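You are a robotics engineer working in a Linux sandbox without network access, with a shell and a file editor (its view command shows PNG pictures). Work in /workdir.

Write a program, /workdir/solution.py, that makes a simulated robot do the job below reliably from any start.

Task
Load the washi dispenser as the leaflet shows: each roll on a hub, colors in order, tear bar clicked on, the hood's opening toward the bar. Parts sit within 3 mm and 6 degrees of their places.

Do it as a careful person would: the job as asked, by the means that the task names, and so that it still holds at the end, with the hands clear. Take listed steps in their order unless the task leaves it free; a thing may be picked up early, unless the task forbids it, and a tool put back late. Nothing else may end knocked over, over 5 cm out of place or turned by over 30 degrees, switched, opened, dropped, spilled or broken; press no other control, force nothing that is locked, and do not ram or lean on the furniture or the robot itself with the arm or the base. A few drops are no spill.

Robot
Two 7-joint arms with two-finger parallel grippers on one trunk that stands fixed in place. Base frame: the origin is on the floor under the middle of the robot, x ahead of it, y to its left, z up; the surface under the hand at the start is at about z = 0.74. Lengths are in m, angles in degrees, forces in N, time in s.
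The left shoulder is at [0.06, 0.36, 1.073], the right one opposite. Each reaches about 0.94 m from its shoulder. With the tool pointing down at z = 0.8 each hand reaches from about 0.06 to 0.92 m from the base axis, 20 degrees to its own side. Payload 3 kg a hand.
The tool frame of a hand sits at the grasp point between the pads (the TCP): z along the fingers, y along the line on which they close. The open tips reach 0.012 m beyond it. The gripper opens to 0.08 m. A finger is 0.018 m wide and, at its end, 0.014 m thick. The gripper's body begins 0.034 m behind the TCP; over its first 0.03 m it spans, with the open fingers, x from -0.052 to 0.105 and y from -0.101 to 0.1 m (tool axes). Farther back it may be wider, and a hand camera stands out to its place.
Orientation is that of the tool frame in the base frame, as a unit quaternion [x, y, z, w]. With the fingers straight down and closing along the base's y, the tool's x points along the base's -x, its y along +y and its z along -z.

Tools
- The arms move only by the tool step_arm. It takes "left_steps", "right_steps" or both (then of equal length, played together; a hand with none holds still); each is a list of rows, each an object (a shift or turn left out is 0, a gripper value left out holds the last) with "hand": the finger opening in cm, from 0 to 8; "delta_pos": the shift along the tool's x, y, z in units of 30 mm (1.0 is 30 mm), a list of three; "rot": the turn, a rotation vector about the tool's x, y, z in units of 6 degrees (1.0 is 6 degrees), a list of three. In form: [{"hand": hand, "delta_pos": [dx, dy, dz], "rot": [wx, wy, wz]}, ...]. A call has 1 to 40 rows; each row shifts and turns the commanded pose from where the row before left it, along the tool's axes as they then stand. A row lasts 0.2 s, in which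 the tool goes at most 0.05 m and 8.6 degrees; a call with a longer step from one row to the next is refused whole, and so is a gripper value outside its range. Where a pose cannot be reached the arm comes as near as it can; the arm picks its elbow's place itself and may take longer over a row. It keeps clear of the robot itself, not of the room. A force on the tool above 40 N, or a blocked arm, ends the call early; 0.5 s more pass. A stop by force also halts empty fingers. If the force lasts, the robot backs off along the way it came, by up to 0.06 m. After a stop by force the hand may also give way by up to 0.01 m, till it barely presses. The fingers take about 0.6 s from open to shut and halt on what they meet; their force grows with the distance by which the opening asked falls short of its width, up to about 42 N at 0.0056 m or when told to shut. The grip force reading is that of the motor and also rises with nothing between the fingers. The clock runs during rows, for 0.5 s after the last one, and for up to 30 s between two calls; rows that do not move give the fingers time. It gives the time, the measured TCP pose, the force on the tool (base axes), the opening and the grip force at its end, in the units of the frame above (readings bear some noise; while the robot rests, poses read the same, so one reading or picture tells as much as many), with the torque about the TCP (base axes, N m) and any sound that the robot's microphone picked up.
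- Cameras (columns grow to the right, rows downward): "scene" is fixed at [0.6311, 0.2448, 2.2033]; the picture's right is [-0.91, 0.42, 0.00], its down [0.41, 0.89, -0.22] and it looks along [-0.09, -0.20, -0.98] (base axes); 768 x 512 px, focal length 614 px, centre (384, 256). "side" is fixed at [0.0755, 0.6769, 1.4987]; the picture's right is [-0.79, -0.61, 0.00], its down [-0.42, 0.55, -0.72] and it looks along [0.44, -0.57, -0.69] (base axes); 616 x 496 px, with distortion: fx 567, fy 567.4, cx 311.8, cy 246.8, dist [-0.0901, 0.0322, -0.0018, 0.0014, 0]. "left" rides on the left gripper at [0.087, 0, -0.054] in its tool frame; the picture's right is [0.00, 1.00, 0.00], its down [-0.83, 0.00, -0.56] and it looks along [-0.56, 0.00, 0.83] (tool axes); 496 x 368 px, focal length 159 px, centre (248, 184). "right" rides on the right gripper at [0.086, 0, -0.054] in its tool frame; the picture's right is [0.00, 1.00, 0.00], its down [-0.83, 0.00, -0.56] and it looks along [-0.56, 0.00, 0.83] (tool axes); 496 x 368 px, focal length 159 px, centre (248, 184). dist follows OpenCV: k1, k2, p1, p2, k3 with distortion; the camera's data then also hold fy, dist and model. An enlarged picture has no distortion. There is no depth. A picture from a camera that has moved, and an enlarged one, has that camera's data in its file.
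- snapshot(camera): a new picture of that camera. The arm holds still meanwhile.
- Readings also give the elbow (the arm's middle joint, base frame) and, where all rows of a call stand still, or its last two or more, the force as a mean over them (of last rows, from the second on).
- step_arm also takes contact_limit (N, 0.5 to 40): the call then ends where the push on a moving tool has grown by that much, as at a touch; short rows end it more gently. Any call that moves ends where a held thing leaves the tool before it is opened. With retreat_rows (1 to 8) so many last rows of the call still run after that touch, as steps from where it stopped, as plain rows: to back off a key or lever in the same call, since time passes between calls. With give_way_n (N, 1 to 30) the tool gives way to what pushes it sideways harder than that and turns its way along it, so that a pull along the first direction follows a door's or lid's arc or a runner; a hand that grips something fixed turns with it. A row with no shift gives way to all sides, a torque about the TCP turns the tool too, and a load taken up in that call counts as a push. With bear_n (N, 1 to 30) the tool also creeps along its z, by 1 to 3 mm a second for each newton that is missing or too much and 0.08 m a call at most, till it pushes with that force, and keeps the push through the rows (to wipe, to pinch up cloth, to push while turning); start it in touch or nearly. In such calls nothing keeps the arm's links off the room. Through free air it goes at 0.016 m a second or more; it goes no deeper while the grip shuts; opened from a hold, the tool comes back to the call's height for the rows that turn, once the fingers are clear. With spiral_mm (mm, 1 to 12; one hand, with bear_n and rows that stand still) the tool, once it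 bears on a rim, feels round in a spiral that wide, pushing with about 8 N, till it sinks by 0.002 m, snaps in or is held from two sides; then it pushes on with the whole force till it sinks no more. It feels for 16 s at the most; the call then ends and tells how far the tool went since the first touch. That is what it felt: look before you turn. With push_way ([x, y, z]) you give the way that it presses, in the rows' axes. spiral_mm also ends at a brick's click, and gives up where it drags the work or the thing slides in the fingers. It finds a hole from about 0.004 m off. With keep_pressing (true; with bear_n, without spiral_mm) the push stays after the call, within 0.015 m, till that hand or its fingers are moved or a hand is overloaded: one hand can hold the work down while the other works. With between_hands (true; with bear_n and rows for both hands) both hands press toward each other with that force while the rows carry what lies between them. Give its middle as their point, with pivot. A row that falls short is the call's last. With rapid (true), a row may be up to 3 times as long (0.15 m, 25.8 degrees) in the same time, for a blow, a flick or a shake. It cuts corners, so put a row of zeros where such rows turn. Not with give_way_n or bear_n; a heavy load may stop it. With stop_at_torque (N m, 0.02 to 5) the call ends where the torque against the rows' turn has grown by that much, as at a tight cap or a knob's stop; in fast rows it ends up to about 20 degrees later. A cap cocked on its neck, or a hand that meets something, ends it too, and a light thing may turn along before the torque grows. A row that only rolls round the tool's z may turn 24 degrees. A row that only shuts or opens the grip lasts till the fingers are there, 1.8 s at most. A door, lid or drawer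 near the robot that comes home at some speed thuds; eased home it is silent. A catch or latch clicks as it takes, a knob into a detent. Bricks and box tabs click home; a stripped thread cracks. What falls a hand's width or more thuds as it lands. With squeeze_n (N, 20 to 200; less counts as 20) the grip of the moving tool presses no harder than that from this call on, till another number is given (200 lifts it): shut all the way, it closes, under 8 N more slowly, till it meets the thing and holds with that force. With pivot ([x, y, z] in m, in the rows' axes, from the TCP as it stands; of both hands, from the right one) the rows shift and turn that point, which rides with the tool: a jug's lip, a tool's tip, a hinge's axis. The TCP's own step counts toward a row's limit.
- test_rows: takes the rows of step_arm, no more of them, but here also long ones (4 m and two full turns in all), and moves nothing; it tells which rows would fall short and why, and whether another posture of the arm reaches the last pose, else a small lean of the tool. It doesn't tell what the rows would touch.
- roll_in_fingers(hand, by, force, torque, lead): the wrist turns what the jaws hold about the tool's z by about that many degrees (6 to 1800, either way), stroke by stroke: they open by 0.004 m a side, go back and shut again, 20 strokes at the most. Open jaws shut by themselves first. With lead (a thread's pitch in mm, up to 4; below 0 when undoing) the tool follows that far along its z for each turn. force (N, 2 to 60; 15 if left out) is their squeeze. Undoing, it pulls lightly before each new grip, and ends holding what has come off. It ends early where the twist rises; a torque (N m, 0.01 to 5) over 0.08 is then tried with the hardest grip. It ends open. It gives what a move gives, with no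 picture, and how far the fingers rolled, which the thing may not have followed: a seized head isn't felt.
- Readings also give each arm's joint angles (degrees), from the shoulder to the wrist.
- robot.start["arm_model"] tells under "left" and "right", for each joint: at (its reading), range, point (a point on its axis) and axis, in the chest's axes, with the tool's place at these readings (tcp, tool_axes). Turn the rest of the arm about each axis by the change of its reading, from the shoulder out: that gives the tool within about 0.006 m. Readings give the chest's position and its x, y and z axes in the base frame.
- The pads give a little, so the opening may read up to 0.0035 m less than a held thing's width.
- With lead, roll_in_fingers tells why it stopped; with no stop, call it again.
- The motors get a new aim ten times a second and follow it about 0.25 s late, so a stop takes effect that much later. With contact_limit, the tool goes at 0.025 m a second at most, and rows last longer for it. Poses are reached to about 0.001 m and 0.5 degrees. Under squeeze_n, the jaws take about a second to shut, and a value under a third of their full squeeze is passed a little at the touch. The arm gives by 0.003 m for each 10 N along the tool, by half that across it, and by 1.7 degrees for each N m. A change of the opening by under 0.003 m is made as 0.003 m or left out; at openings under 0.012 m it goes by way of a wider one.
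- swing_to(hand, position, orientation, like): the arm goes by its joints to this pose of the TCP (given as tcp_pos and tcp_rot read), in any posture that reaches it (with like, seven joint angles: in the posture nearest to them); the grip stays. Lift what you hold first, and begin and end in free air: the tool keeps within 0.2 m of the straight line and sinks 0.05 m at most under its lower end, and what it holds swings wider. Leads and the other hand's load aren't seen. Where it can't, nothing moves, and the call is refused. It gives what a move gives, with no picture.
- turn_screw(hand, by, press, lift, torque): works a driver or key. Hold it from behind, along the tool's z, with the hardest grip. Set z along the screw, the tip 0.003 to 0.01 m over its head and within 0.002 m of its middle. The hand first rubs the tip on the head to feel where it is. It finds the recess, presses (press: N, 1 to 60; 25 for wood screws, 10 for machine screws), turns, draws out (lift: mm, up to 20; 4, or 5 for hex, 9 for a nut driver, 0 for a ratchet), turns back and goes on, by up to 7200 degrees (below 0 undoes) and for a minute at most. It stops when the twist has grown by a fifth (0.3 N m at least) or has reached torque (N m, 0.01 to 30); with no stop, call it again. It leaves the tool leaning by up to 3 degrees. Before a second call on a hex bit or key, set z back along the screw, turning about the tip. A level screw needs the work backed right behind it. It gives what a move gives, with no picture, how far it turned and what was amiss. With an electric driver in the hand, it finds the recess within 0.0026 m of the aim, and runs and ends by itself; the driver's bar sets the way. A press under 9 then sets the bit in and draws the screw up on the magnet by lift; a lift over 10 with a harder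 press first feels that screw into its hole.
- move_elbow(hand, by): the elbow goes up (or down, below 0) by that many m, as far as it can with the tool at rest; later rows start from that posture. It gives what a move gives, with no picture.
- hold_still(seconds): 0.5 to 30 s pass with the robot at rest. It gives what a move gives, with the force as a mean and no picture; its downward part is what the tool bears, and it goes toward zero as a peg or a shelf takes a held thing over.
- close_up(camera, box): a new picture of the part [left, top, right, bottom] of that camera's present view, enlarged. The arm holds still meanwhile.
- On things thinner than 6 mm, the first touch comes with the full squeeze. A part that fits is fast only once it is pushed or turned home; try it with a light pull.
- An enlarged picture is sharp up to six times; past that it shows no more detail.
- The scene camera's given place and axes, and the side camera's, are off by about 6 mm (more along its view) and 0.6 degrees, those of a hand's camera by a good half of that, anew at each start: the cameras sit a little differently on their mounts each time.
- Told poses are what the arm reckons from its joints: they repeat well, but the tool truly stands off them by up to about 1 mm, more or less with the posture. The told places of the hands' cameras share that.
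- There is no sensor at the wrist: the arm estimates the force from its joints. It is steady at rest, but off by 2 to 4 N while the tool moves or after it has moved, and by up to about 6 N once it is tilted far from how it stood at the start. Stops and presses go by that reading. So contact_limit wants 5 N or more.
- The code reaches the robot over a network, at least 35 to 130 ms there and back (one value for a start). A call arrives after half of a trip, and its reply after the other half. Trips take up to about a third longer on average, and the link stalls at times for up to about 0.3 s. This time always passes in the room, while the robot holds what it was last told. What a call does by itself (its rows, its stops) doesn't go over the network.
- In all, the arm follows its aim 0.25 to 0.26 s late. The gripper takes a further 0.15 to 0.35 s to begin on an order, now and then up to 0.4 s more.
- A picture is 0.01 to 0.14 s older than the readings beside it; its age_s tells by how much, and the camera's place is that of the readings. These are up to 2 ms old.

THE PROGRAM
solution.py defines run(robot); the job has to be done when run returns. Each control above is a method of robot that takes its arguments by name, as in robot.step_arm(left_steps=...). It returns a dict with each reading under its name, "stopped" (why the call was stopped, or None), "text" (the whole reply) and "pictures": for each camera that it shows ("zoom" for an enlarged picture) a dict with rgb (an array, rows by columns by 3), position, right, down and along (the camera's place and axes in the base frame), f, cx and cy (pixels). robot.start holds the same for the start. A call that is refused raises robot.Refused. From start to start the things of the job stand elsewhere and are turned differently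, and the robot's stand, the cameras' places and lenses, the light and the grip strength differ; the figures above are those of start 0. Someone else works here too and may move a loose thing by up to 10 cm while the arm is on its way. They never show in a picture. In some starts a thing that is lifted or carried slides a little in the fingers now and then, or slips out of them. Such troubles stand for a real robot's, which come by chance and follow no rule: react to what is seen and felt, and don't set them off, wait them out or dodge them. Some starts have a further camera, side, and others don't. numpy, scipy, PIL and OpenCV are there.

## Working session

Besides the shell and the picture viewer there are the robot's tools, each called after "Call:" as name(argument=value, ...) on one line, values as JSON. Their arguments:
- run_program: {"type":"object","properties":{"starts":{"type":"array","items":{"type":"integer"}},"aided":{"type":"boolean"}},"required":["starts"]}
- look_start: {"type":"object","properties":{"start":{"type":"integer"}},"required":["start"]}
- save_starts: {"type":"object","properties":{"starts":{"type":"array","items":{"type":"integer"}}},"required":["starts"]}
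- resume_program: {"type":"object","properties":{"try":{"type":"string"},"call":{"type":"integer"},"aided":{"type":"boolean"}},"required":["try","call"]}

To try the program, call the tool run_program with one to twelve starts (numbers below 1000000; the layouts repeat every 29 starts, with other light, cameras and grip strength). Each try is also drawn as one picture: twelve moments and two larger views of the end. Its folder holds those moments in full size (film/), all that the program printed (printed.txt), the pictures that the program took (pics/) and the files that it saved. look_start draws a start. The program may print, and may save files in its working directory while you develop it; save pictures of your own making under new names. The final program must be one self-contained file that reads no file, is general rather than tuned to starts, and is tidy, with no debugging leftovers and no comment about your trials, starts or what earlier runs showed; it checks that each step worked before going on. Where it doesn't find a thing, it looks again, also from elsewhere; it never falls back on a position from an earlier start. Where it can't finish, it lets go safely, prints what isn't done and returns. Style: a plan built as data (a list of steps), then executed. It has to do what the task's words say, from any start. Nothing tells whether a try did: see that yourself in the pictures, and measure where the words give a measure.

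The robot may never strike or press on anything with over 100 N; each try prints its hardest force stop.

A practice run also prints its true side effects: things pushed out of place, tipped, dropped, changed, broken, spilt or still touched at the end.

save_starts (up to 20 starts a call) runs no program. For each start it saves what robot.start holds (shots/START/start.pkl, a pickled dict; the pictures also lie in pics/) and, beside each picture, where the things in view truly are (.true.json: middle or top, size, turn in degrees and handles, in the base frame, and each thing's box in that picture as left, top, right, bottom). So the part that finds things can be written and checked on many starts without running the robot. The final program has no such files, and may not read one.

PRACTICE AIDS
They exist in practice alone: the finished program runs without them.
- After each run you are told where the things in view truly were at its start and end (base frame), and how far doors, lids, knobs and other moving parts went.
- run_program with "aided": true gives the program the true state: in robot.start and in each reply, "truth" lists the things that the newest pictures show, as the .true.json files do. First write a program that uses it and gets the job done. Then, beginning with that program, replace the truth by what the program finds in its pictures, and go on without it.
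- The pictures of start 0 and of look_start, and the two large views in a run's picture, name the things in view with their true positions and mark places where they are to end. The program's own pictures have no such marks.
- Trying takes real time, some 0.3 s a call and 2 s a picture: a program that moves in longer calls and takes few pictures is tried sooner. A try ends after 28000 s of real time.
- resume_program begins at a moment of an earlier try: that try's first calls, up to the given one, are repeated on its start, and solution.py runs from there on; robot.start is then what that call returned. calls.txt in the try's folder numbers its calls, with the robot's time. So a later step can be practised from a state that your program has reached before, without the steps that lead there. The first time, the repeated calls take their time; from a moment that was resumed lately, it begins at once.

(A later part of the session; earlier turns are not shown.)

```bash
cd /workdir; cat src/c_vision.py src/d_arm.py
```

```text
# ---------------------------------------------------------------- fitting shapes to pictures

DIRECTIONS, PIXEL_NOISE = 8, 2.5
# Per point: pixels off its edge, their growth with its shift, how well it agrees; then the share that agrees.
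Match = collections.namedtuple('Match', 'misfit slope agrees share')
Fit = collections.namedtuple('Fit', 'pose share evidence')


def gradients(image, blur):
    smooth = cv2.GaussianBlur(np.float32(image), (0, 0), blur)
    return [cv2.Sobel(smooth, cv2.CV_32F, 1 - axis, axis, scale=1 / 8) for axis in (0, 1)]


def noise_floor(gx, gy):
    """The gradient at which an edge begins to stand out of the grain."""
    return max(2.5 * np.median(np.sqrt(np.sum(gx * gx + gy * gy, axis=-1))), 1.5)


def sample(image, pixels):
    x, y = np.float32(pixels[..., 0] - 0.5), np.float32(pixels[..., 1] - 0.5)
    return cv2.remap(image, x, y, cv2.INTER_LINEAR, borderMode=cv2.BORDER_REPLICATE)


class View:
    """A picture with the pose of its camera and the (solids, pose) pairs that may stand in its way."""

    def __init__(self, picture, correction, hands=()):
        self.rgb = np.float32(picture['rgb'][..., :3])
        self.size = np.array(self.rgb.shape[1::-1], float)
        self.focal, self.centre = picture['f'], np.array([picture['cx'], picture['cy']])
        told = shift(*picture['position'])
        axes = np.transpose([picture['right'], picture['down'], picture['along']])
        told[:3, :3] = Rotation.from_matrix(axes).as_matrix()
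        self.pose = told @ correction
        self.eye = self.pose[:3, 3]
        self.hands = self.blockers = list(hands)
        self.gx, self.gy = gradients(self.rgb, 0.8)
        self.floor = noise_floor(self.gx, self.gy)

    def behind(self, blockers):
        """The same view with these things, besides the hands, standing in its way."""
        view = copy.copy(self)
        view.blockers = self.hands + blockers
        return view

    def within(self, axes):
        """The same view, told in other axes."""
        view, back = copy.copy(self), inverse(axes)
        view.pose, view.eye = back @ self.pose, apply(back, self.eye)
        view.blockers = [(solids, back @ pose) for solids, pose in self.blockers]
        return view

    def project(self, points):
        local = apply(inverse(self.pose), points)
        return self.centre + self.focal * local[..., :2] / np.maximum(local[..., 2:], 1e-3)

    def sees(self, points):
        pixels = self.project(points)
        seen = np.all((pixels > 3) & (pixels < self.size - 3), axis=-1)
        for solids, pose in self.blockers:
            back = inverse(pose)
            seen &= ~solids.hide(apply(back, points), apply(back, self.eye))
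        return seen

    def colours(self, points):
        return sample(self.rgb, self.project(points)[None])[0]

    def edges_near(self, points, tangents, reach):
        """For points of a model: the nearest like edge in the picture, its normal and its strength."""
        pixels = self.project(points)
        along = unit(self.project(points + 1e-4 * tangents) - pixels)
        normals = along @ [[0, 1], [-1, 0]]
        spread = np.clip(reach * self.focal / np.linalg.norm(points - self.eye, axis=1), 1.5, 16)[:, None]
        widest = int(1.5 * spread.max()) + 1
        steps = np.arange(-widest, widest + 1)
        probes = pixels[:, None] + steps[:, None] * normals[:, None]
        gx, gy = sample(self.gx, probes), sample(self.gy, probes)
        across, aslant = (np.linalg.norm(gx * way[:, :1, None] + gy * way[:, 1:, None], axis=-1)
                          for way in (np.float32(normals), np.float32(along)))
        before, here, after = across[:, :-2], across[:, 1:-1], across[:, 2:]
        strength = here ** 2 / (here ** 2 + 6 * aslant[:, 1:-1] ** 2 + self.floor ** 2)
        strength *= (here >= before) & (here > after)
        offsets = steps[1:-1] + np.clip(0.5 * (before - after) / np.minimum(before - 2 * here + after, -1e-6), -1, 1)
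        best = np.argmax(strength * here ** 0.25 * np.exp(-0.5 * (offsets / spread) ** 2), axis=1)
        rows = np.arange(len(points))
        return pixels + offsets[rows, best, None] * normals, normals, strength[rows, best]

    def match(self, points, tangents, reach):
        """How the points of a model lie to the edges in the picture."""
        if len(points) == 0:
            return Match(np.zeros(0), np.zeros((0, 3)), np.zeros(0), 0.0)
        found, normals, strength = self.edges_near(points, tangents, reach)
        misfit = np.sum((self.project(points) - found) * normals, axis=1)
        local = apply(inverse(self.pose), points)
        depth = np.maximum(local[:, 2:], 1e-3)
        slope = np.column_stack([normals, -np.sum(normals * local[:, :2] / depth, axis=1)]) * self.focal / depth
        allowed = np.maximum(0.5 * reach * np.linalg.norm(slope, axis=1), 0.7)
        agrees = strength / (1 + (misfit / allowed) ** 2) ** 2
        # Taken over both directions of the picture, so that a single straight edge counts for little.
        agreeing, possible = (normals.T * agrees) @ normals, normals.T @ normals + np.eye(2)
        share = np.sqrt(abs(np.linalg.det(agreeing)) / np.linalg.det(possible))
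        return Match(misfit, slope @ self.pose[:3, :3].T, agrees, share)


class Chart:
    """A square of a picture as if seen from straight above, true for things at its centre's height."""

    def __init__(self, view, centre, half, cell):
        self.view, self.centre, self.cell = view, np.array(centre, float), cell
        self.count = int(half / cell)
        size = 2 * self.count + 1
        fine = (np.stack(np.meshgrid(*[np.arange(2 * size)] * 2), axis=-1) - 0.5) / 2
        self.rgb = cv2.resize(sample(view.rgb, view.project(self.places(fine))), (size, size),
                              interpolation=cv2.INTER_AREA)
        self.points = self.places(np.stack(np.meshgrid(*[np.arange(size)] * 2), axis=-1))
        pixels = view.project(self.points)
        self.shown = np.all((pixels > 2) & (pixels < view.size - 2), axis=-1)

    def places(self, cells):
        flat = (cells - self.count) * self.cell
        return self.centre + np.concatenate([flat, 0 * flat[..., :1]], axis=-1)

    def cells(self, points):
        eye = self.view.eye
        stretch = (self.centre[2] - eye[2]) / np.minimum(points[..., 2:] - eye[2], -1e-3)
        return (eye + (points - eye) * stretch - self.centre)[..., :2] / self.cell + self.count

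    def edge_maps(self):
        """For each direction, how near and how clear an edge of that direction is."""
        gx, gy = gradients(self.rgb, 0.6)
        floor = noise_floor(gx[self.shown], gy[self.shown]) if self.shown.any() else 1
        maps = []
        for a in np.arange(DIRECTIONS) * np.pi / DIRECTIONS:
            along, across = (np.sum((gx * np.cos(b) + gy * np.sin(b)) ** 2, axis=-1) for b in (a, a + np.pi / 2))
            strength = np.float32(across / (across + 6 * along + 4 * floor ** 2) * self.shown)
            maps.append(cv2.GaussianBlur(strength, (0, 0), 0.8))
        return np.array(maps)

    def votes(self, windows, shape, pose):
        """How well the shape's edges match the chart's, for each shift of the pose over its level."""
        index = shape.outline(apply(inverse(pose), self.view.eye))
        total, span = len(index), windows.shape[-1] // 2
        index = index[np.linspace(0, total - 1, min(total, 200)).astype(int)]
        points = apply(pose, shape.points[index])
        cells = self.cells(points)
        way = self.cells(points + 1e-4 * shape.tangents[index] @ pose[:3, :3].T) - cells
        direction = np.round(np.arctan2(way[:, 1], way[:, 0]) / np.pi * DIRECTIONS).astype(int) % DIRECTIONS
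        x, y = np.clip(np.round(cells).astype(int) - span, 0, windows.shape[1] - 1).T
        return windows[direction, y, x].sum(axis=0) * np.sqrt(total) / max(len(index), 1)


def slide(shape, views, guesses, reach, count):
    """Slides each guessed pose over its level, by up to the reach; gives the best matches."""
    cell = max(np.clip(shape.radius / 90, 0.6 * MM, 4 * MM), reach / 70)
    middles = apply(np.array(guesses), shape.middle)
    centre, span = middles.mean(axis=0), int(reach / cell)
    half = reach + 1.4 * shape.radius + np.abs(middles - centre).max() + 5 * cell
    charts = [Chart(view, centre, half, cell) for view in views]
    windows = [sliding_window_view(chart.edge_maps(), (2 * span + 1,) * 2, axis=(1, 2)) for chart in charts]
    matches = []
    for pose in guesses:
        votes = sum(chart.votes(window, shape, pose) for chart, window in zip(charts, windows))
        row, column = np.unravel_index(np.argmax(votes), votes.shape)
        matches.append((votes[row, column], shift((column - span) * cell, (row - span) * cell) @ pose))
    return [pose for _, pose in sorted(matches, key=lambda match: -match[0])[:count]]


def stiffness(millimetres, degrees, axes=np.eye(4)):
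    """The weight of a belief about a pose, from how far it may be off along and about the given axes."""
    spread = np.concatenate([np.broadcast_to(millimetres, 3) * MM, np.radians(np.broadcast_to(degrees, 3))])
    turned = np.kron(np.eye(2), axes[:3, :3])
    return turned @ np.diag(spread ** -2.0) @ turned.T


FLAT, LOOSE = stiffness((50, 50, 0.3), (0.1, 0.1, 20)), stiffness((30, 30, 5), 8)


def refine(shape, views, pose, belief, reach=2 * MM):
    """Draws a pose onto the edges in the views."""
    start = pose
    for width in np.concatenate([np.geomspace(reach, 0.8 * MM, 7), [0.8 * MM] * 3]):
        normal, pull, found, count = belief.copy(), belief @ change_between(pose, start), 0, 0
        for view in views:
            index = shape.outline(apply(inverse(pose), view.eye))
            index = index[view.sees(apply(pose, shape.points[index]))]
            points = apply(pose, shape.points[index])
            match = view.match(points, shape.tangents[index] @ pose[:3, :3].T, width)
            jacobian = np.hstack([match.slope, np.cross(points - pose[:3, 3], match.slope)])
            weighted = jacobian.T * match.agrees / PIXEL_NOISE ** 2
            normal += weighted @ jacobian
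            pull -= weighted @ match.misfit
            found, count = found + match.share * len(points), count + len(points)
        pose = moved(pose, 1.3 * np.linalg.solve(normal, pull))
    return Fit(pose, found / max(count, 60), found - 0.13 * count)


def strongest(fits):
    return max(fits, key=lambda fit: fit.evidence)


def likelier(expected, other):
    """The fit near the expected pose, unless another is clearly better."""
    return other if other.share > 1.3 * expected.share else expected


def best_fit(shape, views, guesses, reach, belief=LOOSE, tries=4):
    """The best pose of a shape within reach of the guessed ones."""
    return strongest(refine(shape, views, pose, belief, max(2 * MM, shape.radius / 35))
                     for pose in slide(shape, views, guesses, reach, tries))


def search(shape, views, pose, millimetres, degrees, axes=None):
    """The best pose within so much of a rough one (degrees about its own or other axes): widely, then closely.

    The shape is slid across the views' line of sight, whichever way that runs.
    """
    facing = swing(UP, sum(unit(view.eye - apply(pose, shape.middle)) for view in views))
    views, axes = [view.within(facing) for view in views], facing.T @ (pose if axes is None else axes)
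    draws = np.random.default_rng(0).uniform(-1, 1, (120, 4))
    belief, fits, around = stiffness(millimetres, np.multiply(degrees, 0.6), axes), [], facing.T @ pose
    for scale in (1.0, 0.4):
        middle = shift(*apply(around, shape.middle))
        vectors = scale * np.radians(degrees) * draws[:, 1:] @ axes[:3, :3].T
        guesses = [raised(middle @ spin(vector) @ inverse(middle) @ around, scale * millimetres * MM * height)
                   for height, vector in zip(draws[:, 0], vectors)]
        fits.append(best_fit(shape, views, [around] + guesses, (3 + scale * millimetres) * MM, belief))
        around = fits[0].pose
    fit = strongest(fits)
    found = facing @ fit.pose
    if shape.turned:
        found[:3, :3] = (swing(pose[:3, 2], found[:3, 2]) @ pose)[:3, :3]
    return fit._replace(pose=found)


def calibrate(sightings):
    """How a camera sits on its mount, from (camera pose, seen pose) pairs of one thing lying on the board."""
    flat = on_board(sightings[0][1])
    normal, pull, weight = np.zeros((12, 12)), np.zeros(12), stiffness(0.3, 0.15)
    normal[:6, :6], normal[6:, 6:] = FLAT, stiffness((2.5, 2.5, 4), 0.3)
    for camera, seen in sightings:
        jacobian = np.hstack([np.eye(6), -np.kron(np.eye(2), camera[:3, :3])])
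        jacobian[:3, 9:] = -np.cross(camera[:3, :3].T, seen[:3, 3] - camera[:3, 3]).T
        normal += jacobian.T @ weight @ jacobian
        pull += jacobian.T @ weight @ change_between(flat, seen)
    change = np.linalg.solve(normal, pull)
    return moved(np.eye(4), change[6:]), moved(flat, change[:6])


# ---------------------------------------------------------------- colours

def table_colour(chart):
    """The colour of the table, which is the bright part of the chart."""
    colours = chart.rgb[chart.shown]
    light = colours.sum(axis=1)
    return np.median(colours[light >= np.percentile(light, 60)], axis=0)


def mintness(rgb):
    red, green, blue = np.moveaxis(rgb, -1, 0)
    return ramp((green - red) / (green + 0.2), 0.05, 0.2) * ramp(green / (blue + 0.05), 0.7, 0.85)


def vividness(rgb):
    return cv2.dilate(ramp(np.ptp(rgb, axis=-1), 0.38, 0.6), np.ones((5, 5)))


def whiteness(rgb):
    return ramp(rgb.min(axis=-1), 0.4, 0.8) * (0.4 + 0.6 * ramp(rgb[..., 2] - 0.5 * rgb[..., 0], 0.5, 0.7))


def oddness(rgb):
    """How much a spot that isn't wood differs from what lies around it, both ways."""
    gaps = [np.linalg.norm(rgb - median_filter(rgb, size), axis=-1) for size in ((55, 1, 1), (1, 55, 1))]
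    return ramp(np.minimum(*gaps), 0.04, 0.25) * ramp(rgb[..., 2] / (rgb[..., 0] + 0.01), 0.75, 0.9)


def hue(colours):
    """The hue, in degrees, of the more vivid half of these colours."""
    vivid = np.ptp(colours, axis=1)
    red, green, blue = np.median(colours[vivid >= np.median(vivid)], axis=0)
    return np.degrees(np.arctan2(np.sqrt(3) * (green - blue), 2 * red - green - blue))


def spots(chart, likeness, allowed, length, width, count):
    """Where a patch of this size stands out most in a likeness map: (strength, place) each."""
    headings = np.arange(0, 180, 5 if length > 2 * width else 180)
    reach = int((length + width + 24) * MM / chart.cell / 2)
    x, y = np.meshgrid(*[np.arange(-reach, reach + 1) * chart.cell / MM] * 2)
    responses = []
    for a in np.radians(headings):
        beyond = np.maximum(np.abs(x * np.cos(a) + y * np.sin(a)) - length / 2,
                            np.abs(y * np.cos(a) - x * np.sin(a)) - width / 2)
        inner, outer = beyond < 0, (beyond > 3) & (beyond < 11)
        responses.append(cv2.filter2D(np.float32(likeness), -1, inner / inner.sum() - 0.7 * outer / outer.sum()))
    strength, found = np.max(responses, axis=0) * allowed, []
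    for _ in range(count):
        cell = np.unravel_index(np.argmax(strength), strength.shape)
        found.append((strength[cell], chart.points[cell]))
        strength = strength * (np.linalg.norm(chart.points - chart.points[cell], axis=-1) > 0.028)
    return found


def holes_show(views, pose):
    """How clearly the tear bar's dark holes show on the face that this pose has on top."""
    z = 9 if pose[2, 2] > 0 else 0
    contrasts = []
    for view, x in itertools.product(views, both(PEG_X)):
        def brightness(radius, dx, dy):
            return np.median(view.colours(apply(pose, ring(radius, z, x + dx, dy, sides=8) * MM)))

        if view.sees(apply(pose, ring(5, z, x, sides=4) * MM)).all():
            contrasts.append(max(1 - brightness(1, dx, dy) / max(brightness(4.4, dx, dy), 1)
                                 for dx, dy in itertools.product(range(-3, 4), range(-1, 2))))
    return np.median(contrasts) if contrasts else 0


def hem_shows(view, pose, side):
    """How clearly the hood's long wall on this side shows a lower edge."""
    points = apply(pose, box(np.linspace(-68, 68, 60), [side * HOOD_Y], [0]) * MM)
    points = points[view.sees(points)]
    agrees = view.match(points, np.tile(pose[:3, 0], (len(points), 1)), 2.5 * MM).agrees
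    return agrees.mean() if len(agrees) > 20 else np.nan


# ---------------------------------------------------------------- arms

UPPER_ARM, FOREARM, FOREARM_BEND = 0.3266, 0.3928, np.radians(12.1)
WRIST_OFFSET, WRIST_TO_TCP = 0.088, 0.2104
TWIST_RANGE = (-209, 119)
ROW_SHIFT, ROW_TURN, MAX_ROWS = 0.03, 6.0, 40


class Arm:
    """One arm with its gripper and camera. Moves start from the measured pose."""

    def __init__(self, robot, side):
        self.robot, self.side = robot, side
        self.sign = 1 if side == 'left' else -1
        self.shoulder = np.add(robot.start['arm_model'][side]['point'][1], robot.start['chest position'])
        self.load = self.grasp = None
        self.sounds, self.mishaps = [], []
        self.read(robot.start)
        self.lens = View(robot.start['pictures'][side], np.eye(4)).within(self.pose)
        self.correction, self.calibrated = np.eye(4), False
        self.rest = tool_at([0.55, self.sign * 0.6, TABLE_Z + 0.31])

    def read(self, reply):
        self.pose = shift(*reply[self.side + '_tcp_pos'])
        self.pose[:3, :3] = Rotation.from_quat(reply[self.side + '_tcp_rot']).as_matrix()
        self.width = reply[self.side + '_width']
        self.joints = reply[self.side + '_joint angles']
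        self.stopped = reply.get('stopped')
        self.sounds += [line for line in reply.get('text', '').splitlines() if line.startswith('heard')]
        if self.load:
            self.load.pose = self.pose @ inverse(self.grasp)

    def posture(self, poses):
        """With the elbow up: the span from shoulder to wrist, the bend of the wrist and its last joint's angle."""
        x, y, z = (poses[..., :3, i] for i in range(3))
        knuckle = poses[..., :3, 3] - WRIST_TO_TCP * z
        forearm = knuckle - self.shoulder
        for _ in range(5):
            out = unit(forearm - np.sum(forearm * z, axis=-1, keepdims=True) * z)
            line = knuckle - WRIST_OFFSET * out - self.shoulder
            span = np.linalg.norm(line, axis=-1)
            cosine = (FOREARM ** 2 + span ** 2 - UPPER_ARM ** 2) / (2 * FOREARM * span)
            slope = np.arcsin(line[..., 2] / span) - np.arccos(np.clip(cosine, -1, 1)) - FOREARM_BEND
            forearm = unit(line * [1, 1, 0]) * np.cos(slope)[..., None] + UP * np.sin(slope)[..., None]
        twist = self.sign * np.degrees(np.arctan2(-np.sum(out * y, axis=-1), -np.sum(out * x, axis=-1)))
        middle = np.mean(TWIST_RANGE)
        return span, angle(forearm, z), middle + wrap(twist - middle)

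    def strain(self, poses):
        """The cost of holding the tool at these poses; infinite where they are out of reach."""
        span, bend, twist = self.posture(poses)
        to_other_arm = apply(poses, [0, 0, -WRIST_TO_TCP]) - self.shoulder * [1, -1, 1]
        # What must not get too small: its value, its least, what is ample, and the cost at the least.
        margins = [(UPPER_ARM + FOREARM - span, 0.003, 0.05, 3.6),
                   (span, 0.21, 0.28, 4),
                   (bend, 8, 30, 3.5),
                   (np.minimum(twist - TWIST_RANGE[0], TWIST_RANGE[1] - twist), 6, 40, 2.3),
                   (np.linalg.norm(to_other_arm[..., :2], axis=-1), 0.24, 0.38, 6)]
        return sum(np.where(value > least, cost * ramp(value, ample, least) ** 2, np.inf)
                   for value, least, ample, cost in margins)

    def ill_luck(self, poses):
        """A surcharge on poses like those at which something has gone wrong."""
        costs = np.zeros(len(poses))
        for mishap in self.mishaps:
            near = np.linalg.norm(poses[:, :3, 3] - mishap[:3, 3], axis=-1) < 0.09
            turned = Rotation.from_matrix(mishap[:3, :3].T @ poses[:, :3, :3]).magnitude()
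            costs += near * (0.7 + 2.3 * np.exp(-(turned / 0.4) ** 2))
        return costs

    def _angles(self, pose, twist=None):
        """A pose's yaw, wound the way that keeps the last joint within its range, and its lean after that."""
        yaw = heading(swing(pose[:3, 2], -UP) @ pose @ FINGERS_DOWN)
        lean = turn('z', -yaw) @ pose @ FINGERS_DOWN
        twist = self.posture(pose)[2] if twist is None else twist
        line = pose[:3, 3] - self.shoulder
        expected = self.sign * twist + np.degrees(np.arctan2(line[1], line[0]))
        return Rotation.from_matrix(lean[:3, :3]).as_rotvec(), expected + wrap(yaw - expected)

    def poses_along(self, path, step, swivel):
        poses = [self.pose]
        lean, yaw = self._angles(self.pose, self.joints[6])
        for goal in path:
            start = poses[-1]
            goal_lean, goal_yaw = self._angles(goal)
            distance, turned = apart(start, goal)
            if distance < 0.15 and turned < 20:
                goal_yaw = yaw + wrap(goal_yaw - yaw)
            turned = np.hypot(goal_yaw - yaw, np.degrees(np.linalg.norm(goal_lean - lean))) * 1.1
            count = int(np.ceil(max(distance / step, turned / swivel, 1)))
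            for t in np.arange(1, count + 1) / count:
                poses.append(shift(*(start[:3, 3] + t * (goal[:3, 3] - start[:3, 3])))
                             @ turn('z', yaw + t * (goal_yaw - yaw)) @ spin(lean + t * (goal_lean - lean)) @ FINGERS_DOWN)
            lean, yaw = goal_lean, goal_yaw
        return np.array(poses)

    def rows(self, path, step, swivel):
        poses = self.poses_along(path, step, swivel)
        return [{'delta_pos': (change[:3, 3] / ROW_SHIFT).tolist(),
                 'rot': (Rotation.from_matrix(change[:3, :3]).as_rotvec(degrees=True) / ROW_TURN).tolist()}
                for change in inverse(poses[:-1]) @ poses[1:]]

    def can_follow(self, path):
        try:
            reply = self.robot.test_rows(**{self.side + '_steps': self.rows(path, 0.2, 30)[:MAX_ROWS]})
        except self.robot.Refused:
            return False
        return 'every row is in reach' in reply['text']

    def send(self, rows, **options):
        for first in range(0, len(rows), MAX_ROWS):
            self.read(self.robot.step_arm(**{self.side + '_steps': rows[first:first + MAX_ROWS]}, **options))
            if self.stopped:
                break

    def move(self, *path, opening=None):
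        """Goes along the path through free air, more gently with a load."""
        rows = self.rows(path, 0.03 if self.load else 0.045, 8.0)
        if opening is not None:
            rows[0]['hand'] = 100 * opening
        self.send(rows)
        distance, turned = apart(self.pose, path[-1])
        if self.stopped or distance > 0.02 or turned > 5:
            raise Trouble(f'the {self.side} arm did not get where it was sent ({self.stopped})')

    def wound(self):
        """The shoulder's first and third joints can wind against each other until one is at its end."""
        return abs(self.joints[2]) > 40

    def unwind(self):
        """Swings back into the usual posture. At the place of rest that hardly moves the hand."""
        line = self.pose[:3, 3] - self.shoulder
        usual = [-self.sign * np.degrees(np.arctan2(line[1], line[0])), 0, 0, 120, 0, 60, self.posture(self.pose)[2]]
        self.read(self.robot.swing_to(hand=self.side, position=self.pose[:3, 3].tolist(), like=np.array(usual).tolist(),
                                      orientation=Rotation.from_matrix(self.pose[:3, :3]).as_quat().tolist()))

    def settle(self, goal, within=0.4 * MM):
        """Closes in on a pose nearby."""
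        for _ in range(3):
            distance, turned = apart(self.pose, goal)
            if distance > within or turned > 0.35:
                self.move(goal)

    def feel(self, goal, force=8.0, step=0.005):
        """Goes slowly toward the goal until it touches something; tells how far short it ended."""
        self.send(self.rows([goal], step, 3.0), contact_limit=force)
        return apart(self.pose, goal)[0]

    def grip(self, opening, force=200):
        self.send([{'hand': 100 * opening}], squeeze_n=force)
        return self.width

    def parked(self):
        return apart(self.pose, self.rest)[0] < 0.02

    def hand(self):
        return [(finger_solids(round(self.width / MM)), self.pose), (PALM, self.pose)]

    def look(self, points, other):
        """A view from the hand camera, enlarged to show these points (if any); the other hand may be in it."""
        size = self.lens.size
        seen = np.array([[0, 0], size])
        if points is not None:
            camera = self.pose @ self.lens.pose @ self.correction
            seen = np.clip(self.lens.project(apply(self.lens.pose @ inverse(camera), points)), 0, size)
        half = size / 2 * np.clip(np.max(np.ptp(seen, axis=0) / size), 1 / 6, 1)
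        middle = np.clip((seen.min(axis=0) + seen.max(axis=0)) / 2, half, size - half)
        reply = self.robot.close_up(camera=self.side, box=np.concatenate([middle - half, middle + half]).tolist())
        return View(reply['pictures']['zoom'], self.correction, self.hand() + other.hand())
```

```bash
cd /workdir; cat src/e_parts.py src/f_bench.py
```

```text
# ---------------------------------------------------------------- the parts

def grasp_at(z, pitch=0.0, x=0.0):
    """The tool in a part's frame when the pads hold it at this place (mm), just above their tips."""
    return tool_at([x * MM, 0, z * MM], 0, pitch) @ shift(z=-6.5 * MM)


def grasp_above(z, pitch=0.0, x=0.0):
    """The grasp whose lowest finger corner stays at this height (mm)."""
    return grasp_at(z + 5.5 * np.cos(np.radians(pitch)) + 9 * abs(np.sin(np.radians(pitch))), pitch, x)


def either_way(*degrees):
    return sorted({sign * value for value in degrees for sign in both(1)})


def lying(height, tilt_degrees, count):
    """Poses at this height (mm) over the table with this tilt, in so many headings."""
    return list(shift(z=TABLE_Z + height * MM) @ turns('z', *np.arange(count) * 360 / count) @ turn('x', tilt_degrees))


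def tumbled(heights, tilts):
    """Poses of a round part at all these heights and tilts."""
    return [pose for height in heights for degrees in tilts
            for pose in lying(height, degrees, max(round(24 * np.sin(np.radians(degrees))), 1))]


def bar_rolled(degrees):
    return shift(z=4.5 * MM) @ turn('x', degrees) @ shift(z=-4.5 * MM)


@dataclasses.dataclass(eq=False)
class Kind:
    """How a sort of part is found and held."""
    shape: Shape
    likeness: object            # what makes it stand out from above ...
    patch: tuple                # ... as a patch of this length, width and height over the table (mm)
    guesses: list               # the ways it usually lies
    doubt: tuple                # how far a first fit may be turned off, about the part's axes (degrees)
    least_share: float          # the share of its edges that a right fit finds ...
    sure_share: float           # ... and that a wrong one does not
    spins: object = ()          # the turns that leave it as it was
    grasps: list = ()
    opening: float = 0.0
    widths: tuple = ()          # the range of openings with the part between the pads
    squeeze: float = 40.0
    rests: list = ()            # how it may be set down, with the cost of each way
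    after_a_fall: list = ()     # further ways it may lie


ANY_SPIN = turns('z', *range(0, 360, 6))
ROLL_FROM_ABOVE = grasp_above(1)
ROLL_ON_EDGE = tool_at([0, 0, -10 * MM], 180, -90) @ shift(z=-4 * MM)
HUB_BY_ITS_AXLE = [turn('y', -90) @ turn('z', yaw) @ grasp_at(0) for yaw in both(90)]
BAR_FROM_ABOVE = grasp_above(3.5)
BAR_BY_ITS_FACES = [bar_rolled(degrees) @ grasp_above(2.5, 0, x)
                    for degrees in (-90, 90, 180) for x in either_way(15, 30, 45, 60)]

BASES = Kind(BASE, mintness, (190, 90, 30), lying(5, 0, 72) + lying(13, 0, 72), (2, 2, 3), 0.27, 0.33)
ROLLS = Kind(
    ROLL, vividness, (50, 50, 22), lying(17, 0, 1) + lying(17, 17, 8) + lying(32, 90, 16), (10, 10, 1), 0.45, 0.7,
    ANY_SPIN, [grasp_above(-5, pitch) for pitch in either_way(0, 15, 30, 45, 60, 75)], 0.056, (0.041, 0.048), 30,
    [(turn('y', a), abs(a) / 8) for a in either_way(0, 30)], tumbled((18, 32, 47, 62), (0, 20, 38, 56, 73, 90)))
HUBS = Kind(
    HUB, oddness, (30, 30, 25), tumbled((15, 23.5, 30), (0, 31, 55, 79, 105, 130, 163)), (25, 25, 1), 0.43, 0.56,
    ANY_SPIN,
    [grasp_at(9.25, pitch) for pitch in either_way(0, 15, 30, 45, 56)]
    + [grasp_at(5, pitch) for pitch in either_way(70, 85, 100, 115)]
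    + [grasp_at(-3, pitch) for pitch in either_way(90, 105, 120, 140, 160)] + HUB_BY_ITS_AXLE, 0.044, (0.025, 0.037), 25,
    [(turn('y', a), abs(a) / 15) for a in either_way(31, 79, 110)],
    tumbled((42, 56, 70), (0, 31, 55, 79, 105, 130, 163)))
BARS = Kind(
    BAR, whiteness, (164, 12, 20), lying(12, 0, 90)[:45] + [pose @ bar_rolled(90) for pose in lying(14, 0, 90)],
    (8, 7, 3), 0.28, 0.36, turns('z', 0, 180),
    [grasp_above(3, pitch, x) for pitch in either_way(0, 15, 30) for x in either_way(0, 30, 55)], 0.023, (0.008, 0.0145), 42,
    [(bar_rolled(a), abs(a) / 15) for a in either_way(0, 90)])
HOODS = Kind(
    HOOD, mintness, (42, 16, 75), lying(7, 0, 72)[:36], (9, 9, 4), 0.22, 0.3, turns('z', 0),
    [turn('z', yaw) @ grasp_above(59.5, pitch) for yaw in (0, 180) for pitch in either_way(0, 15, 30)],
    0.025, (0.008, 0.0145), 42, [(np.eye(4), 0)])


@dataclasses.dataclass(eq=False)
class Part:
    name: str
    kind: Kind
    seat: object = None         # its place in the frame of the dispenser's base
    pose: object = None         # None while it isn't found
    shape: Shape = None
    hue: float = 0.0            # of a roll: the colour that its bay asks for
    seen_hue: float = 0.0
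    mounted: bool = False
    set_downs: tuple = ()       # where it has been laid down

    def __post_init__(self):
        self.shape = self.kind.shape

    def middle(self):
        return apply(self.pose, self.shape.middle)


# ---------------------------------------------------------------- the bench, and moving over it

HOVER = 0.055
Choice = collections.namedtuple('Choice', 'cost part arm grasp spin')


def hover(tools, height=HOVER):
    """Poses that far above these, along a way on which the open fingers pass what lies between them."""
    closing = tools[..., :3, 1]
    result = np.array(tools)
    result[..., :3, 3] += height * unit(UP - closing[..., 2:] * closing)
    return result


def lightest(costs, surcharge):
    """The least sum of a known cost and a surcharge that is dear to work out: (sum, index)."""
    best = np.inf, None
    for i in np.argsort(costs):
        if costs[i] >= best[0]:
            break
        total = costs[i] + surcharge(i)
        if total < best[0]:
            best = total, i
    return best


def gap_to(obstacles, solids, pose):
    back = inverse(pose)
    return min((solids.gap(other, back @ place) for other, place in obstacles), default=1.0)


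class Bench:
    """What is known of the things on the table, and where a hand can go among them."""

    def __init__(self, robot):
        self.arms = [Arm(robot, 'left'), Arm(robot, 'right')]
        self.board = self.leaflet = None
        self.base = Part('base', BASES)
        self.rolls = [Part(f'roll {number}', ROLLS, bay) for number, bay in enumerate(BAYS, 1)]
        self.hubs = [Part('hub', HUBS) for _ in BAYS]
        self.bar = Part('tear bar', BARS, shift(0, RAIL_Y * MM, RAIL_Z * MM))
        self.hood = Part('hood', HOODS, shift(0, AXLE_Y * MM, (PLATE_Z + 0.7) * MM))
        self.parts = [self.base, *self.rolls, self.hood, self.bar, *self.hubs]
        self.surveys, self.up_to_date = 0, False

    def other(self, arm):
        return self.arms[1 - self.arms.index(arm)]

    def loads(self):
        return [arm.load for arm in self.arms if arm.load]

    def place_base(self, pose):
        self.base.pose = on_board(pose)
        for part in self.parts:
            if part.mounted:
                part.pose = self.base.pose @ part.seat

    def things(self, but):
        fixtures = [(BOARD, self.board), (LEAFLET, self.leaflet)]
        return [(shape, pose) for shape, pose in fixtures + [(p.shape, p.pose) for p in self.parts if p not in but]
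                if pose is not None]

    def obstacles(self, *but):
        return [(shape.bulk, pose) for shape, pose in self.things(but)]

    def focus(self, view, *subjects):
        """The view with everything but the subjects standing in its way. The clear hood does so only in a hand."""
        things = self.things(subjects if self.hood in self.loads() else [*subjects, self.hood])
        return view.behind([(shape.solids, pose) for shape, pose in things if shape is not BOARD])

    def look(self, arm, points, *subjects):
        return self.focus(arm.look(points, self.other(arm)), *subjects)

    def margin_on_board(self, points):
        """How far inside the board's outline these points lie."""
        local = apply(inverse(self.board), points)
        return np.minimum(BOARD_X * MM - np.abs(local[..., 0]), BOARD_Y * MM - np.abs(local[..., 1]))

    def height(self, points):
        """The height of these points over the board or the table."""
        return points[..., 2] - np.where(self.margin_on_board(points) > -2 * MM, BOARD_Z, TABLE_Z)

    def sunk(self, part):
        """How far a part seems to lie below what it rests on, as it does when an arm's told pose is off."""
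        corners = apply(part.pose, part.shape.solids.corners)
        floor = np.where(self.margin_on_board(corners) > 3 * MM, BOARD_Z, TABLE_Z)
        return np.clip((floor - corners[:, 2]).max(), 0, 5 * MM)

    def effort(self, arm, tools, opening):
        """The cost of coming down to these tool poses, as far as it doesn't depend on things nearby."""
        lean, slant = angle(tools[:, :3, 2], -UP), 90 - angle(tools[:, :3, 1], UP)
        costs = np.maximum(arm.strain(tools), arm.strain(hover(tools))) + (lean / 30) ** 2 + (slant / 9) ** 2
        for solids, least in ((finger_solids(round(opening / MM)), 1.2 * MM), (PALM, 6 * MM)):
            costs[self.height(apply(tools, solids.corners)).min(axis=-1) < least] = np.inf
        return np.where(lean < 62, costs + arm.ill_luck(tools), np.inf)

    @staticmethod
    def crowding(tool, opening, obstacles):
        """The cost of how near the hand comes to other things; infinite where it could touch them."""
        cost = 0
        for solids, least, ample in ((finger_solids(round(opening / MM)), 1.5, 8), (PALM, 5, 20)):
            gap = gap_to(obstacles, solids, tool) / MM
            if gap < least:
                return np.inf
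            cost += 4 * ramp(gap, ample, least) ** 2
        return cost

    def easiest(self, arm, tools, opening, obstacles, costs=0.0):
        """Of these tool poses, the one that is best to go to: (cost, index)."""
        return lightest(costs + self.effort(arm, tools, opening), lambda i: self.crowding(tools[i], opening, obstacles))

    def choose(self, parts, arms, grasps, sequel, near=None):
        """The best way to take one of the parts, counting the cost of what is to follow; None if there is none."""
        choices = []
        for arm, grasp in itertools.product(arms, grasps):
            follow_up = None
            for part in parts:
                tools = raised(part.pose, self.sunk(part)) @ part.kind.spins @ grasp
                costs = 0.0 if near is None else angle(tools[:, :3, 0], near[:3, 0]) / 15
                cost, i = self.easiest(arm, tools, part.kind.opening, self.obstacles(part), costs)
                if i is not None:
                    follow_up = sequel(arm, grasp) if follow_up is None else follow_up
                    choices.append(Choice(cost + follow_up, part, arm, grasp, part.kind.spins[i]))
        return min((choice for choice in choices if choice.cost < np.inf), key=lambda choice: choice.cost, default=None)

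    def free_spots(self, *but):
        """Places on the board with room around them, best where both arms reach: (points, costs)."""
        points = apply(self.board, box(np.arange(-340, 341, 20), np.arange(-110, 111, 20), [4]) * MM)
        room = self.margin_on_board(points) + 0.01
        for solids, pose in self.obstacles(*but):
            room = np.minimum(room, solids.distance(apply(inverse(pose), points)))
        costs = np.where(room > 0.028, 5 * ramp(room, 0.075, 0.028) ** 2, np.inf)
        for arm in self.arms:
            costs += np.minimum(arm.strain(np.array([tool_at(point + 0.05 * UP) for point in points])), 8)
        best = np.argsort(costs)[:24]
        return points[best], costs[best]

    @staticmethod
    def routes(arm, goal):
        if np.linalg.norm((goal - arm.pose)[:2, 3]) < 0.015 and apart(arm.pose, goal)[1] < 10:
            yield [goal]
        for height in TABLE_Z + np.array([0.13, 0.19, 0.27]):
            up, over = (raised(pose, max(height - pose[2, 3], 0)) for pose in (arm.pose, goal))
            yield [up, over, goal]
            middle = (up[:3, 3] + over[:3, 3]) / 2
            for yaw in heading(goal @ FINGERS_DOWN), 0:
                yield [up, tool_at([min(middle[0], 0.5), middle[1], max(middle[2], height)], yaw), over, goal]

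    def travel(self, arm, goal, opening=None, then=(), alone=True):
        """Takes a hand to the goal over everything on the table, with the other arm out of the way."""
        if alone:
            self.park(self.other(arm))
        obstacles = self.obstacles(arm.load) + self.other(arm).hand()
        bodies = [(finger_solids(round(max(opening or 0, arm.width) / MM)), np.eye(4)), (PALM, np.eye(4))]
        bodies += [(arm.load.shape.bulk, inverse(arm.grasp))] if arm.load else []

        def gap(tool):
            return min(gap_to(obstacles, solids, tool @ place) for solids, place in bodies)

        needed = min(0.015, gap(arm.pose) - 2 * MM, gap(goal) - 2 * MM)
        routes = [(path, arm.poses_along(path, 0.02, 8.0)) for path in self.routes(arm, goal)]
        for path, poses in sorted(routes, key=lambda route: np.sum(arm.strain(route[1]) > 6)):
            if all(gap(pose) >= needed for pose in poses) and arm.can_follow([*path, *then]):
                return arm.move(*path, opening=opening)
        if arm.wound() and goal is not arm.rest and not arm.parked():
            self.park(arm)
            return self.travel(arm, goal, opening, then, alone)
        arm.mishaps.append(goal)
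        raise Trouble(f'the {arm.side} arm has no way to its goal')

    def park(self, arm):
        if not arm.parked():
            self.travel(arm, arm.rest, alone=False)
        for _ in range(3):
            if arm.wound():
                arm.unwind()

    def go_and_see(self, arm, target, yaw):
        """Brings a hand camera to where it looks down on the target, as nearly along this yaw as it can."""
        options = box(range(-90, 91, 15), either_way(0, 12, 24), either_way(0, 15))
        views = np.array([tool_at(target, yaw + turned, pitch) @ turn('x', roll) for turned, pitch, roll in options])
        distances = np.array([0.11, 0.15, 0.2])
        tools = np.concatenate([views @ shift(0.02, 0, -distance) for distance in distances])
        costs = np.add.outer(distances / 0.04, (options[:, 0] / 25) ** 2).ravel()
        costs[apply(tools, finger_solids(80).corners)[..., 2].min(axis=-1) < BOARD_Z + 0.09] = np.inf
        _, i = self.easiest(arm, tools, 0.08, self.obstacles(), costs)
        if i is None:
            raise Trouble(f'the {arm.side} arm has no place to look from')
        self.travel(arm, tools[i], 0.08)
```

```bash
cd /workdir; cat src/g_finding.py
```

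```text
# ---------------------------------------------------------------- finding things

# Where the hands look from: ahead of and beside the board's middle, height, yaw and pitch.
STATIONS = [(0.0, 0.2, 0.29, 0, 8), (-0.05, 0.3, 0.26, -60, 0), (-0.03, 0.18, 0.24, 45, 0)]


def find_board(bench):
    """Finds the board from where the hands are, else from higher up."""
    guesses = shift(0.55, 0, BOARD_Z) @ turns('z', *np.arange(-105, -74, 1.5))
    for x in (None, 0.45, 0.62):
        if x is not None:
            for arm in bench.arms:
                arm.move(raised(arm.pose, 0.05), tool_at([x, arm.sign * 0.22, TABLE_Z + 0.38]))
        fit = best_fit(BOARD, [bench.look(arm, None) for arm in bench.arms], guesses, 0.28,
                       stiffness((50, 50, 5), (0.5, 0.5, 10)), tries=2)
        if fit.share > 0.15:
            bench.board = on_board(fit.pose)
            return
    raise Trouble('the board is not in sight')


def read_leaflet(bench):
    """Finds the leaflet behind the board and takes the order of the colours from its view from above."""
    arm = bench.arms[0]
    standing = [bench.board @ shift(0, 0.21, z * MM) @ turn('z', yaw) @ turn('x', 60)
                for yaw in range(-16, 17, 2) for z in (-10, -5, 0)]
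    for aside, back in ((0.03, 0.02), (0.1, 0.06), (-0.04, 0.06)):
        bench.travel(arm, tool_at(bench.board[:3, 3] + [-back, aside, 0.25], 0, -12), 0.08)
        view = bench.look(arm, apply(bench.board, box(both(270), (110, 310), (-9, 200)) * MM))
        fit = best_fit(LEAFLET, [view], standing, 0.12, stiffness((50, 50, 6), (2, 2, 10)), tries=6)
        if fit.share > 0.22:
            view = bench.look(arm, apply(fit.pose, box((5, 195), (0, 95), [0]) * MM))
            for roll, printed in zip(bench.rolls, printed_hues(view, fit.pose)):
                roll.hue = printed
            bench.leaflet = fit.pose
            return
    raise Trouble('the leaflet is not in sight')


def printed_hues(view, leaflet):
    """The hues of the rolls in the leaflet's view from above, from the first bay to the last."""
    def colour(us, vs):
        return view.colours(apply(leaflet, box(us, vs, [0]) * MM)).mean(axis=0)

    paper, plate = colour((8, 10, 12), range(25, 65, 4)), colour(range(40, 160, 4), (27, 29))
    readings = [np.array([colour(u + offset + np.linspace(-4, 4, 5), np.linspace(40, 63, 15))
                          for u in 50.5 + 24.73 * np.arange(BAY_COUNT)]) for offset in range(-10, 11)]
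    stripes = max(readings, key=lambda colours: np.linalg.norm(unit(colours) - unit(plate), axis=1).sum())
    return [hue(stripe[None] / paper) for stripe in stripes]


def calibrate_camera(bench, arm):
    """Learns how a hand camera sits on its mount by looking at the base from several sides."""
    line = bench.base.middle() - arm.shoulder
    sightings, rough = [], bench.base.pose
    for yaw in np.degrees(np.arctan2(line[1], line[0])) + arm.sign * np.array([75, 0, -75, -150]):
        bench.go_and_see(arm, bench.base.middle() + 0.02 * UP, yaw)
        view = bench.look(arm, apply(rough, box(both(85), both(55), (0, 45)) * MM), bench.base)
        fit = best_fit(BASE, [view], [raised(rough, z * MM) for z in range(-8, 9, 4)], 0.022, stiffness(20, 3), tries=3)
        if fit.share > BASES.least_share:
            sightings.append((view.pose, fit.pose))
    if len(sightings) < 3:
        raise Trouble(f'the {arm.side} camera did not find the base again')
    arm.correction, pose = calibrate(sightings)
    arm.calibrated = True
    bench.place_base(pose)


def recognise_roll(views, pose):
    """Tells a bare roll from one with a hub in it: (shape, fit)."""
    upward = pose if pose[2, 2] > 0 else pose @ turn('x', 180)
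    poses = [upward, upward @ turn('x', 180)] if tilt(upward) > 60 else [upward]
    looks = [(shape, refine(shape, views, pose, stiffness(1, 3), 1.5 * MM))
             for shape in (ROLL, ROLL_WITH_HUB_UP, ROLL_ON_HUB) for pose in poses]
    return max(looks, key=lambda look: look[1].share)


def recognise_bar(views, pose):
    """Tells on which of its faces the tear bar lies; its holes show unless that is a side."""
    fits = [strongest(search(BAR, views, pose @ bar_rolled(a + flip), 2, (6, 2, 1)) for flip in (0, 180))
            for a in (0, 90)]
    level, on_side = sorted(fits, key=lambda fit: -abs(fit.pose[2, 2]))
    return level if holes_show(views, level.pose) > 0.25 else on_side


def seeds(bench, kind, overview, count):
    """Where something like this kind of part shows among what isn't known yet: (strength, place) each."""
    arm, view = overview
    length, width, height = kind.patch
    chart = Chart(view, [bench.board[0, 3], bench.board[1, 3] + arm.sign * 0.22, TABLE_Z + height * MM], 0.28, 2 * MM)
    rays = chart.points.reshape(-1, 3) - view.eye
    ground = view.eye + rays * (BOARD_Z - view.eye[2]) / rays[:, 2:]
    unexplained = cv2.erode(np.uint8(bench.focus(view).sees(ground)).reshape(chart.shown.shape), np.ones((5, 5)))
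    local, sheet = (apply(inverse(pose), chart.points) for pose in (bench.board, bench.leaflet))
    allowed = (np.abs(local[..., 1]) < 0.26) & (arm.sign * local[..., 0] < 0.02) & chart.shown
    allowed &= (sheet[..., 2] > 0) | (np.abs(sheet[..., 0]) > 0.21)
    return spots(chart, kind.likeness(chart.rgb / table_colour(chart)) * unexplained, allowed, length, width, count)


def along_ray(eye, place, poses):
    """The poses, each moved over its own level to where the eye sees it in line with the place."""
    poses = np.array(poses)
    poses[:, :3, 3] = eye + np.outer((poses[:, 2, 3] - eye[2]) / (place[2] - eye[2]), place - eye)
    return poses


def sighting_at(bench, kind, place):
    """Takes a close look at a place from the stations: the best match for this kind as (shape, fit, view)."""
    around = place + box(*[both(0.8 * kind.shape.radius + 0.018)] * 2, both(0.03))
    arms = bench.arms if kind in (BARS, HOODS) else [bench.arms[int(place[1] < bench.board[1, 3])]]
    views = [bench.look(arm, around) for arm in arms]
    guesses = shift(*place[:2]) @ np.array(kind.guesses)
    if kind is BASES:
        loaded = base_shape(*(i for i, roll in enumerate(bench.rolls) if roll.mounted))
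        return BASE, best_fit(loaded, views, guesses, 0.035, stiffness(20, 3), tries=6), views[0]
    fit = best_fit(kind.shape, views, guesses, 0.022, tries=6)
    if kind.after_a_fall and fit.share < kind.sure_share:
        guesses = along_ray(views[0].eye, place, kind.after_a_fall)
        fit = strongest([fit, best_fit(kind.shape, views, guesses, 0.022, tries=8)])
    fit = strongest([fit, search(kind.shape, views, fit.pose, 6, kind.doubt)])
    return *(recognise_roll(views, fit.pose) if kind is ROLLS else (kind.shape, fit)), views[0]


def agree(shape, a, b):
    """Tells whether two sightings of a thing agree on its place and on the line of its axis."""
    axis = 2 if shape.turned else 0
    return (np.linalg.norm(apply(a, shape.middle) - apply(b, shape.middle)) < 8 * MM
            and abs(angle(a[:3, axis], b[:3, axis]) - 90) > 70)


def scan(bench, parts, overviews, earlier):
    """Tries likely places until these parts of one kind are found.

    A doubtful match counts only where it agrees with an earlier sighting; the others are given back.
    """
    kind, missing, doubtful = parts[0].kind, list(parts), []
    places = [(np.inf, apply(pose, kind.shape.middle)) for pose in earlier]
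    places += [seed for overview in overviews for seed in seeds(bench, kind, overview, len(parts) + 6)]

    def free(point):
        return all(solids.distance(apply(inverse(pose), point)) > 4 * MM
                   for solids, pose in bench.obstacles(bench.base) if solids is not BOARD.bulk)

    for strength, place in sorted(places, key=lambda seed: -seed[0]):
        if not (missing and strength > 0.03 and free(place)):
            continue
        shape, fit, view = sighting_at(bench, kind, place)
        if fit.share < 0.8 * kind.least_share or not free(apply(fit.pose, shape.middle)):
            continue
        if fit.share > kind.sure_share or any(agree(kind.shape, fit.pose, before) for before in earlier):
            part = missing.pop(0)
            part.shape, part.pose = shape, fit.pose
            if kind is ROLLS:
                part.seen_hue = roll_hue(view, fit.pose)
        else:
            doubtful.append(fit.pose)
    return doubtful


def roll_hue(view, pose):
    points = np.vstack([ring(20, z) for z in both(8.05)] + [ring(23.05, z) for z in (-4, 0, 4)])
    points = apply(pose, points * MM)
    return hue(view.colours(points[view.behind([(ROLL.solids, pose)]).sees(points)]))


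def sort_rolls(bench, rolls):
    """Hands what was seen of the loose rolls to the bays whose colours they match."""
    seen = [(roll.pose, roll.shape, roll.seen_hue) for roll in rolls if roll.pose is not None]
    misfits = wrap(np.subtract.outer([roll.hue for roll in rolls], [sighting[2] for sighting in seen])) ** 2
    for roll in rolls:
        roll.pose = None
    for i, j in zip(*linear_sum_assignment(misfits)):
        rolls[i].pose, rolls[i].shape, rolls[i].seen_hue = seen[j]
        if len(seen) == len(rolls):
            rolls[i].hue = rolls[i].seen_hue
        if in_place(bench, rolls[i], rolls[i].pose, 7, 20):
            rolls[i].pose, rolls[i].shape = bench.base.pose @ rolls[i].seat, ROLL_ON_HUB


def overlook(bench):
    """Takes both hands to the next pair of stations; gives each camera's view of its half of the board."""
    ahead, aside, height, yaw, pitch = STATIONS[bench.surveys % len(STATIONS)]
    x, y = bench.board[:2, 3]
    for arm in sorted(bench.arms, key=lambda arm: arm.sign * (arm.pose[1, 3] - y)):
        station = tool_at([x + ahead, y + arm.sign * aside, TABLE_Z + height], arm.sign * yaw, pitch)
        bench.travel(arm, station, None if arm.load else 0.08, alone=False)
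    halves = [box(x + np.array(both(0.24)), y + arm.sign * np.array([-0.06, 0.5]), [BOARD_Z]) for arm in bench.arms]
    overviews = [(arm, bench.look(arm, half, *bench.parts)) for arm, half in zip(bench.arms, halves)]
    if all(arm.calibrated for arm in bench.arms):
        bench.board = on_board(best_fit(BOARD, [view for _, view in overviews], bench.board @ turns('z', -1, 0, 1),
                                        0.02, stiffness((20, 20, 2), (0.3, 0.3, 3))).pose)
    return overviews


def survey(bench, kinds=(BASES, HOODS, ROLLS, BARS, HUBS)):
    """Finds afresh every part of these kinds that is not in a hand, from as many stations as it takes."""
    sought = [part for part in bench.parts if part.kind in kinds and part not in bench.loads()]
    loose = {kind: [part for part in sought if part.kind is kind and not part.mounted] for kind in kinds}
    earlier = {kind: [part.pose for part in loose[kind] if part.pose is not None] for kind in kinds}

    def missing(kind):
        parts = [part for part in loose[kind] if part.pose is None]
        if kind is HUBS:
            wanted = sum(roll.shape is ROLL for roll in bench.rolls)
            return parts[:max(wanted - sum(hub.pose is not None for hub in bench.hubs), 0)]
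        return parts

    bench.up_to_date, overviews = False, overlook(bench)
    for part in sought:
        part.pose = None
    for kind in kinds:
        for attempt in range(len(STATIONS)):
            if not missing(kind):
                break
            if attempt > 0:
                bench.surveys += 1
                overviews = overlook(bench)
            earlier[kind] += scan(bench, missing(kind), overviews, earlier[kind])
            if kind is ROLLS:
                sort_rolls(bench, loose[ROLLS])
        require(bench.base)
        bench.place_base(bench.base.pose)
    bench.up_to_date = HUBS in kinds


def require(*parts):
    for part in parts:
        if part.pose is None:
            raise Trouble(f'the {part.name} is not in sight')


def inspect(bench, arm, part, earlier=(), millimetres=6):
    """Measures a part from where the hand is, together with earlier views of it."""
    view = bench.look(arm, part.shape.surroundings(part.pose, (millimetres + 3) * MM), part)
    fit = search(part.shape, [*earlier, view], part.pose, millimetres, part.kind.doubt)
    if refine(part.shape, [view], fit.pose, stiffness(0.3, 0.3), MM).share < 0.8 * part.kind.least_share:
        raise Trouble(f'the {part.name} is not where it was')
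    part.pose = fit.pose
    return view


def look_from_both_sides(bench, part, yaw):
    """Views of a part along this yaw and against it, by the nearer hand."""
    arm, views = min(bench.arms, key=lambda arm: np.linalg.norm(arm.shoulder - part.middle())), []
    for way in sorted([yaw, yaw + 180], key=lambda way: abs(wrap(way - heading(arm.pose @ FINGERS_DOWN)))):
        bench.go_and_see(arm, part.middle(), way)
        views.append(bench.look(arm, part.shape.surroundings(part.pose, 0.015), part))
    return views


def examine(bench, part):
    """Tells how the tear bar or the hood lies; gives the views that show it."""
    views = look_from_both_sides(bench, part, heading(part.pose) + 90)
    fit = search(part.shape, views, part.pose, 8, part.kind.doubt)
    if part.kind is BARS:
        fit = recognise_bar(views, fit.pose)
    if fit.share < part.kind.least_share:
        raise Trouble(f'the {part.name} is not where it was')
    part.pose = fit.pose
    if part.kind is HOODS:
        open_side, closed_side = (np.nanmean([hem_shows(view, fit.pose, side) for view in views]) for side in both(1))
        if open_side > closed_side:
            part.pose = fit.pose @ turn('z', 180)
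    return views


def track(bench, part, views):
    """Measures the base, or a roll, that lies flat and about where it was."""
    views, belief = [bench.focus(view, part) for view in views], stiffness((3, 3, 1), (0.3, 0.3, 1))
    fit = likelier(refine(part.shape, views, part.pose, belief, 3 * MM),
                   best_fit(part.shape, views, part.pose @ turns('z', -1, 0, 1), 5 * MM, belief, tries=3))
    if fit.share < 0.6 * part.kind.least_share:
        raise Trouble(f'the {part.name} is not where it was')
    part.pose = fit.pose
    bench.place_base(bench.base.pose)


def in_place(bench, part, pose, millimetres, degrees):
    """Tells whether this pose of a part is that near to its place on the base."""
    place = bench.base.pose @ part.seat
    distance = np.linalg.norm(apply(pose, part.kind.shape.middle) - apply(place, part.kind.shape.middle))
    turned = 90 - abs(90 - angle(pose[:3, 2], place[:3, 2])) if part.shape.turned else apart(pose, place)[1]
    return distance < millimetres * MM and turned < degrees


def confirm_mounted(bench, part, views):
    """Tells from these views whether a part sits in its place, and notes it."""
    track(bench, bench.base, views)
    place, views = bench.base.pose @ part.seat, [bench.focus(view, part) for view in views]
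    fit = strongest([refine(part.shape, views, place, stiffness(2, 2)), search(part.shape, views, place, 4, (3, 3, 3))])
    part.mounted = fit.share > 0.65 * part.kind.least_share and in_place(bench, part, fit.pose, 2.8, 5.5)
    bench.place_base(bench.base.pose)
    return part.mounted
```

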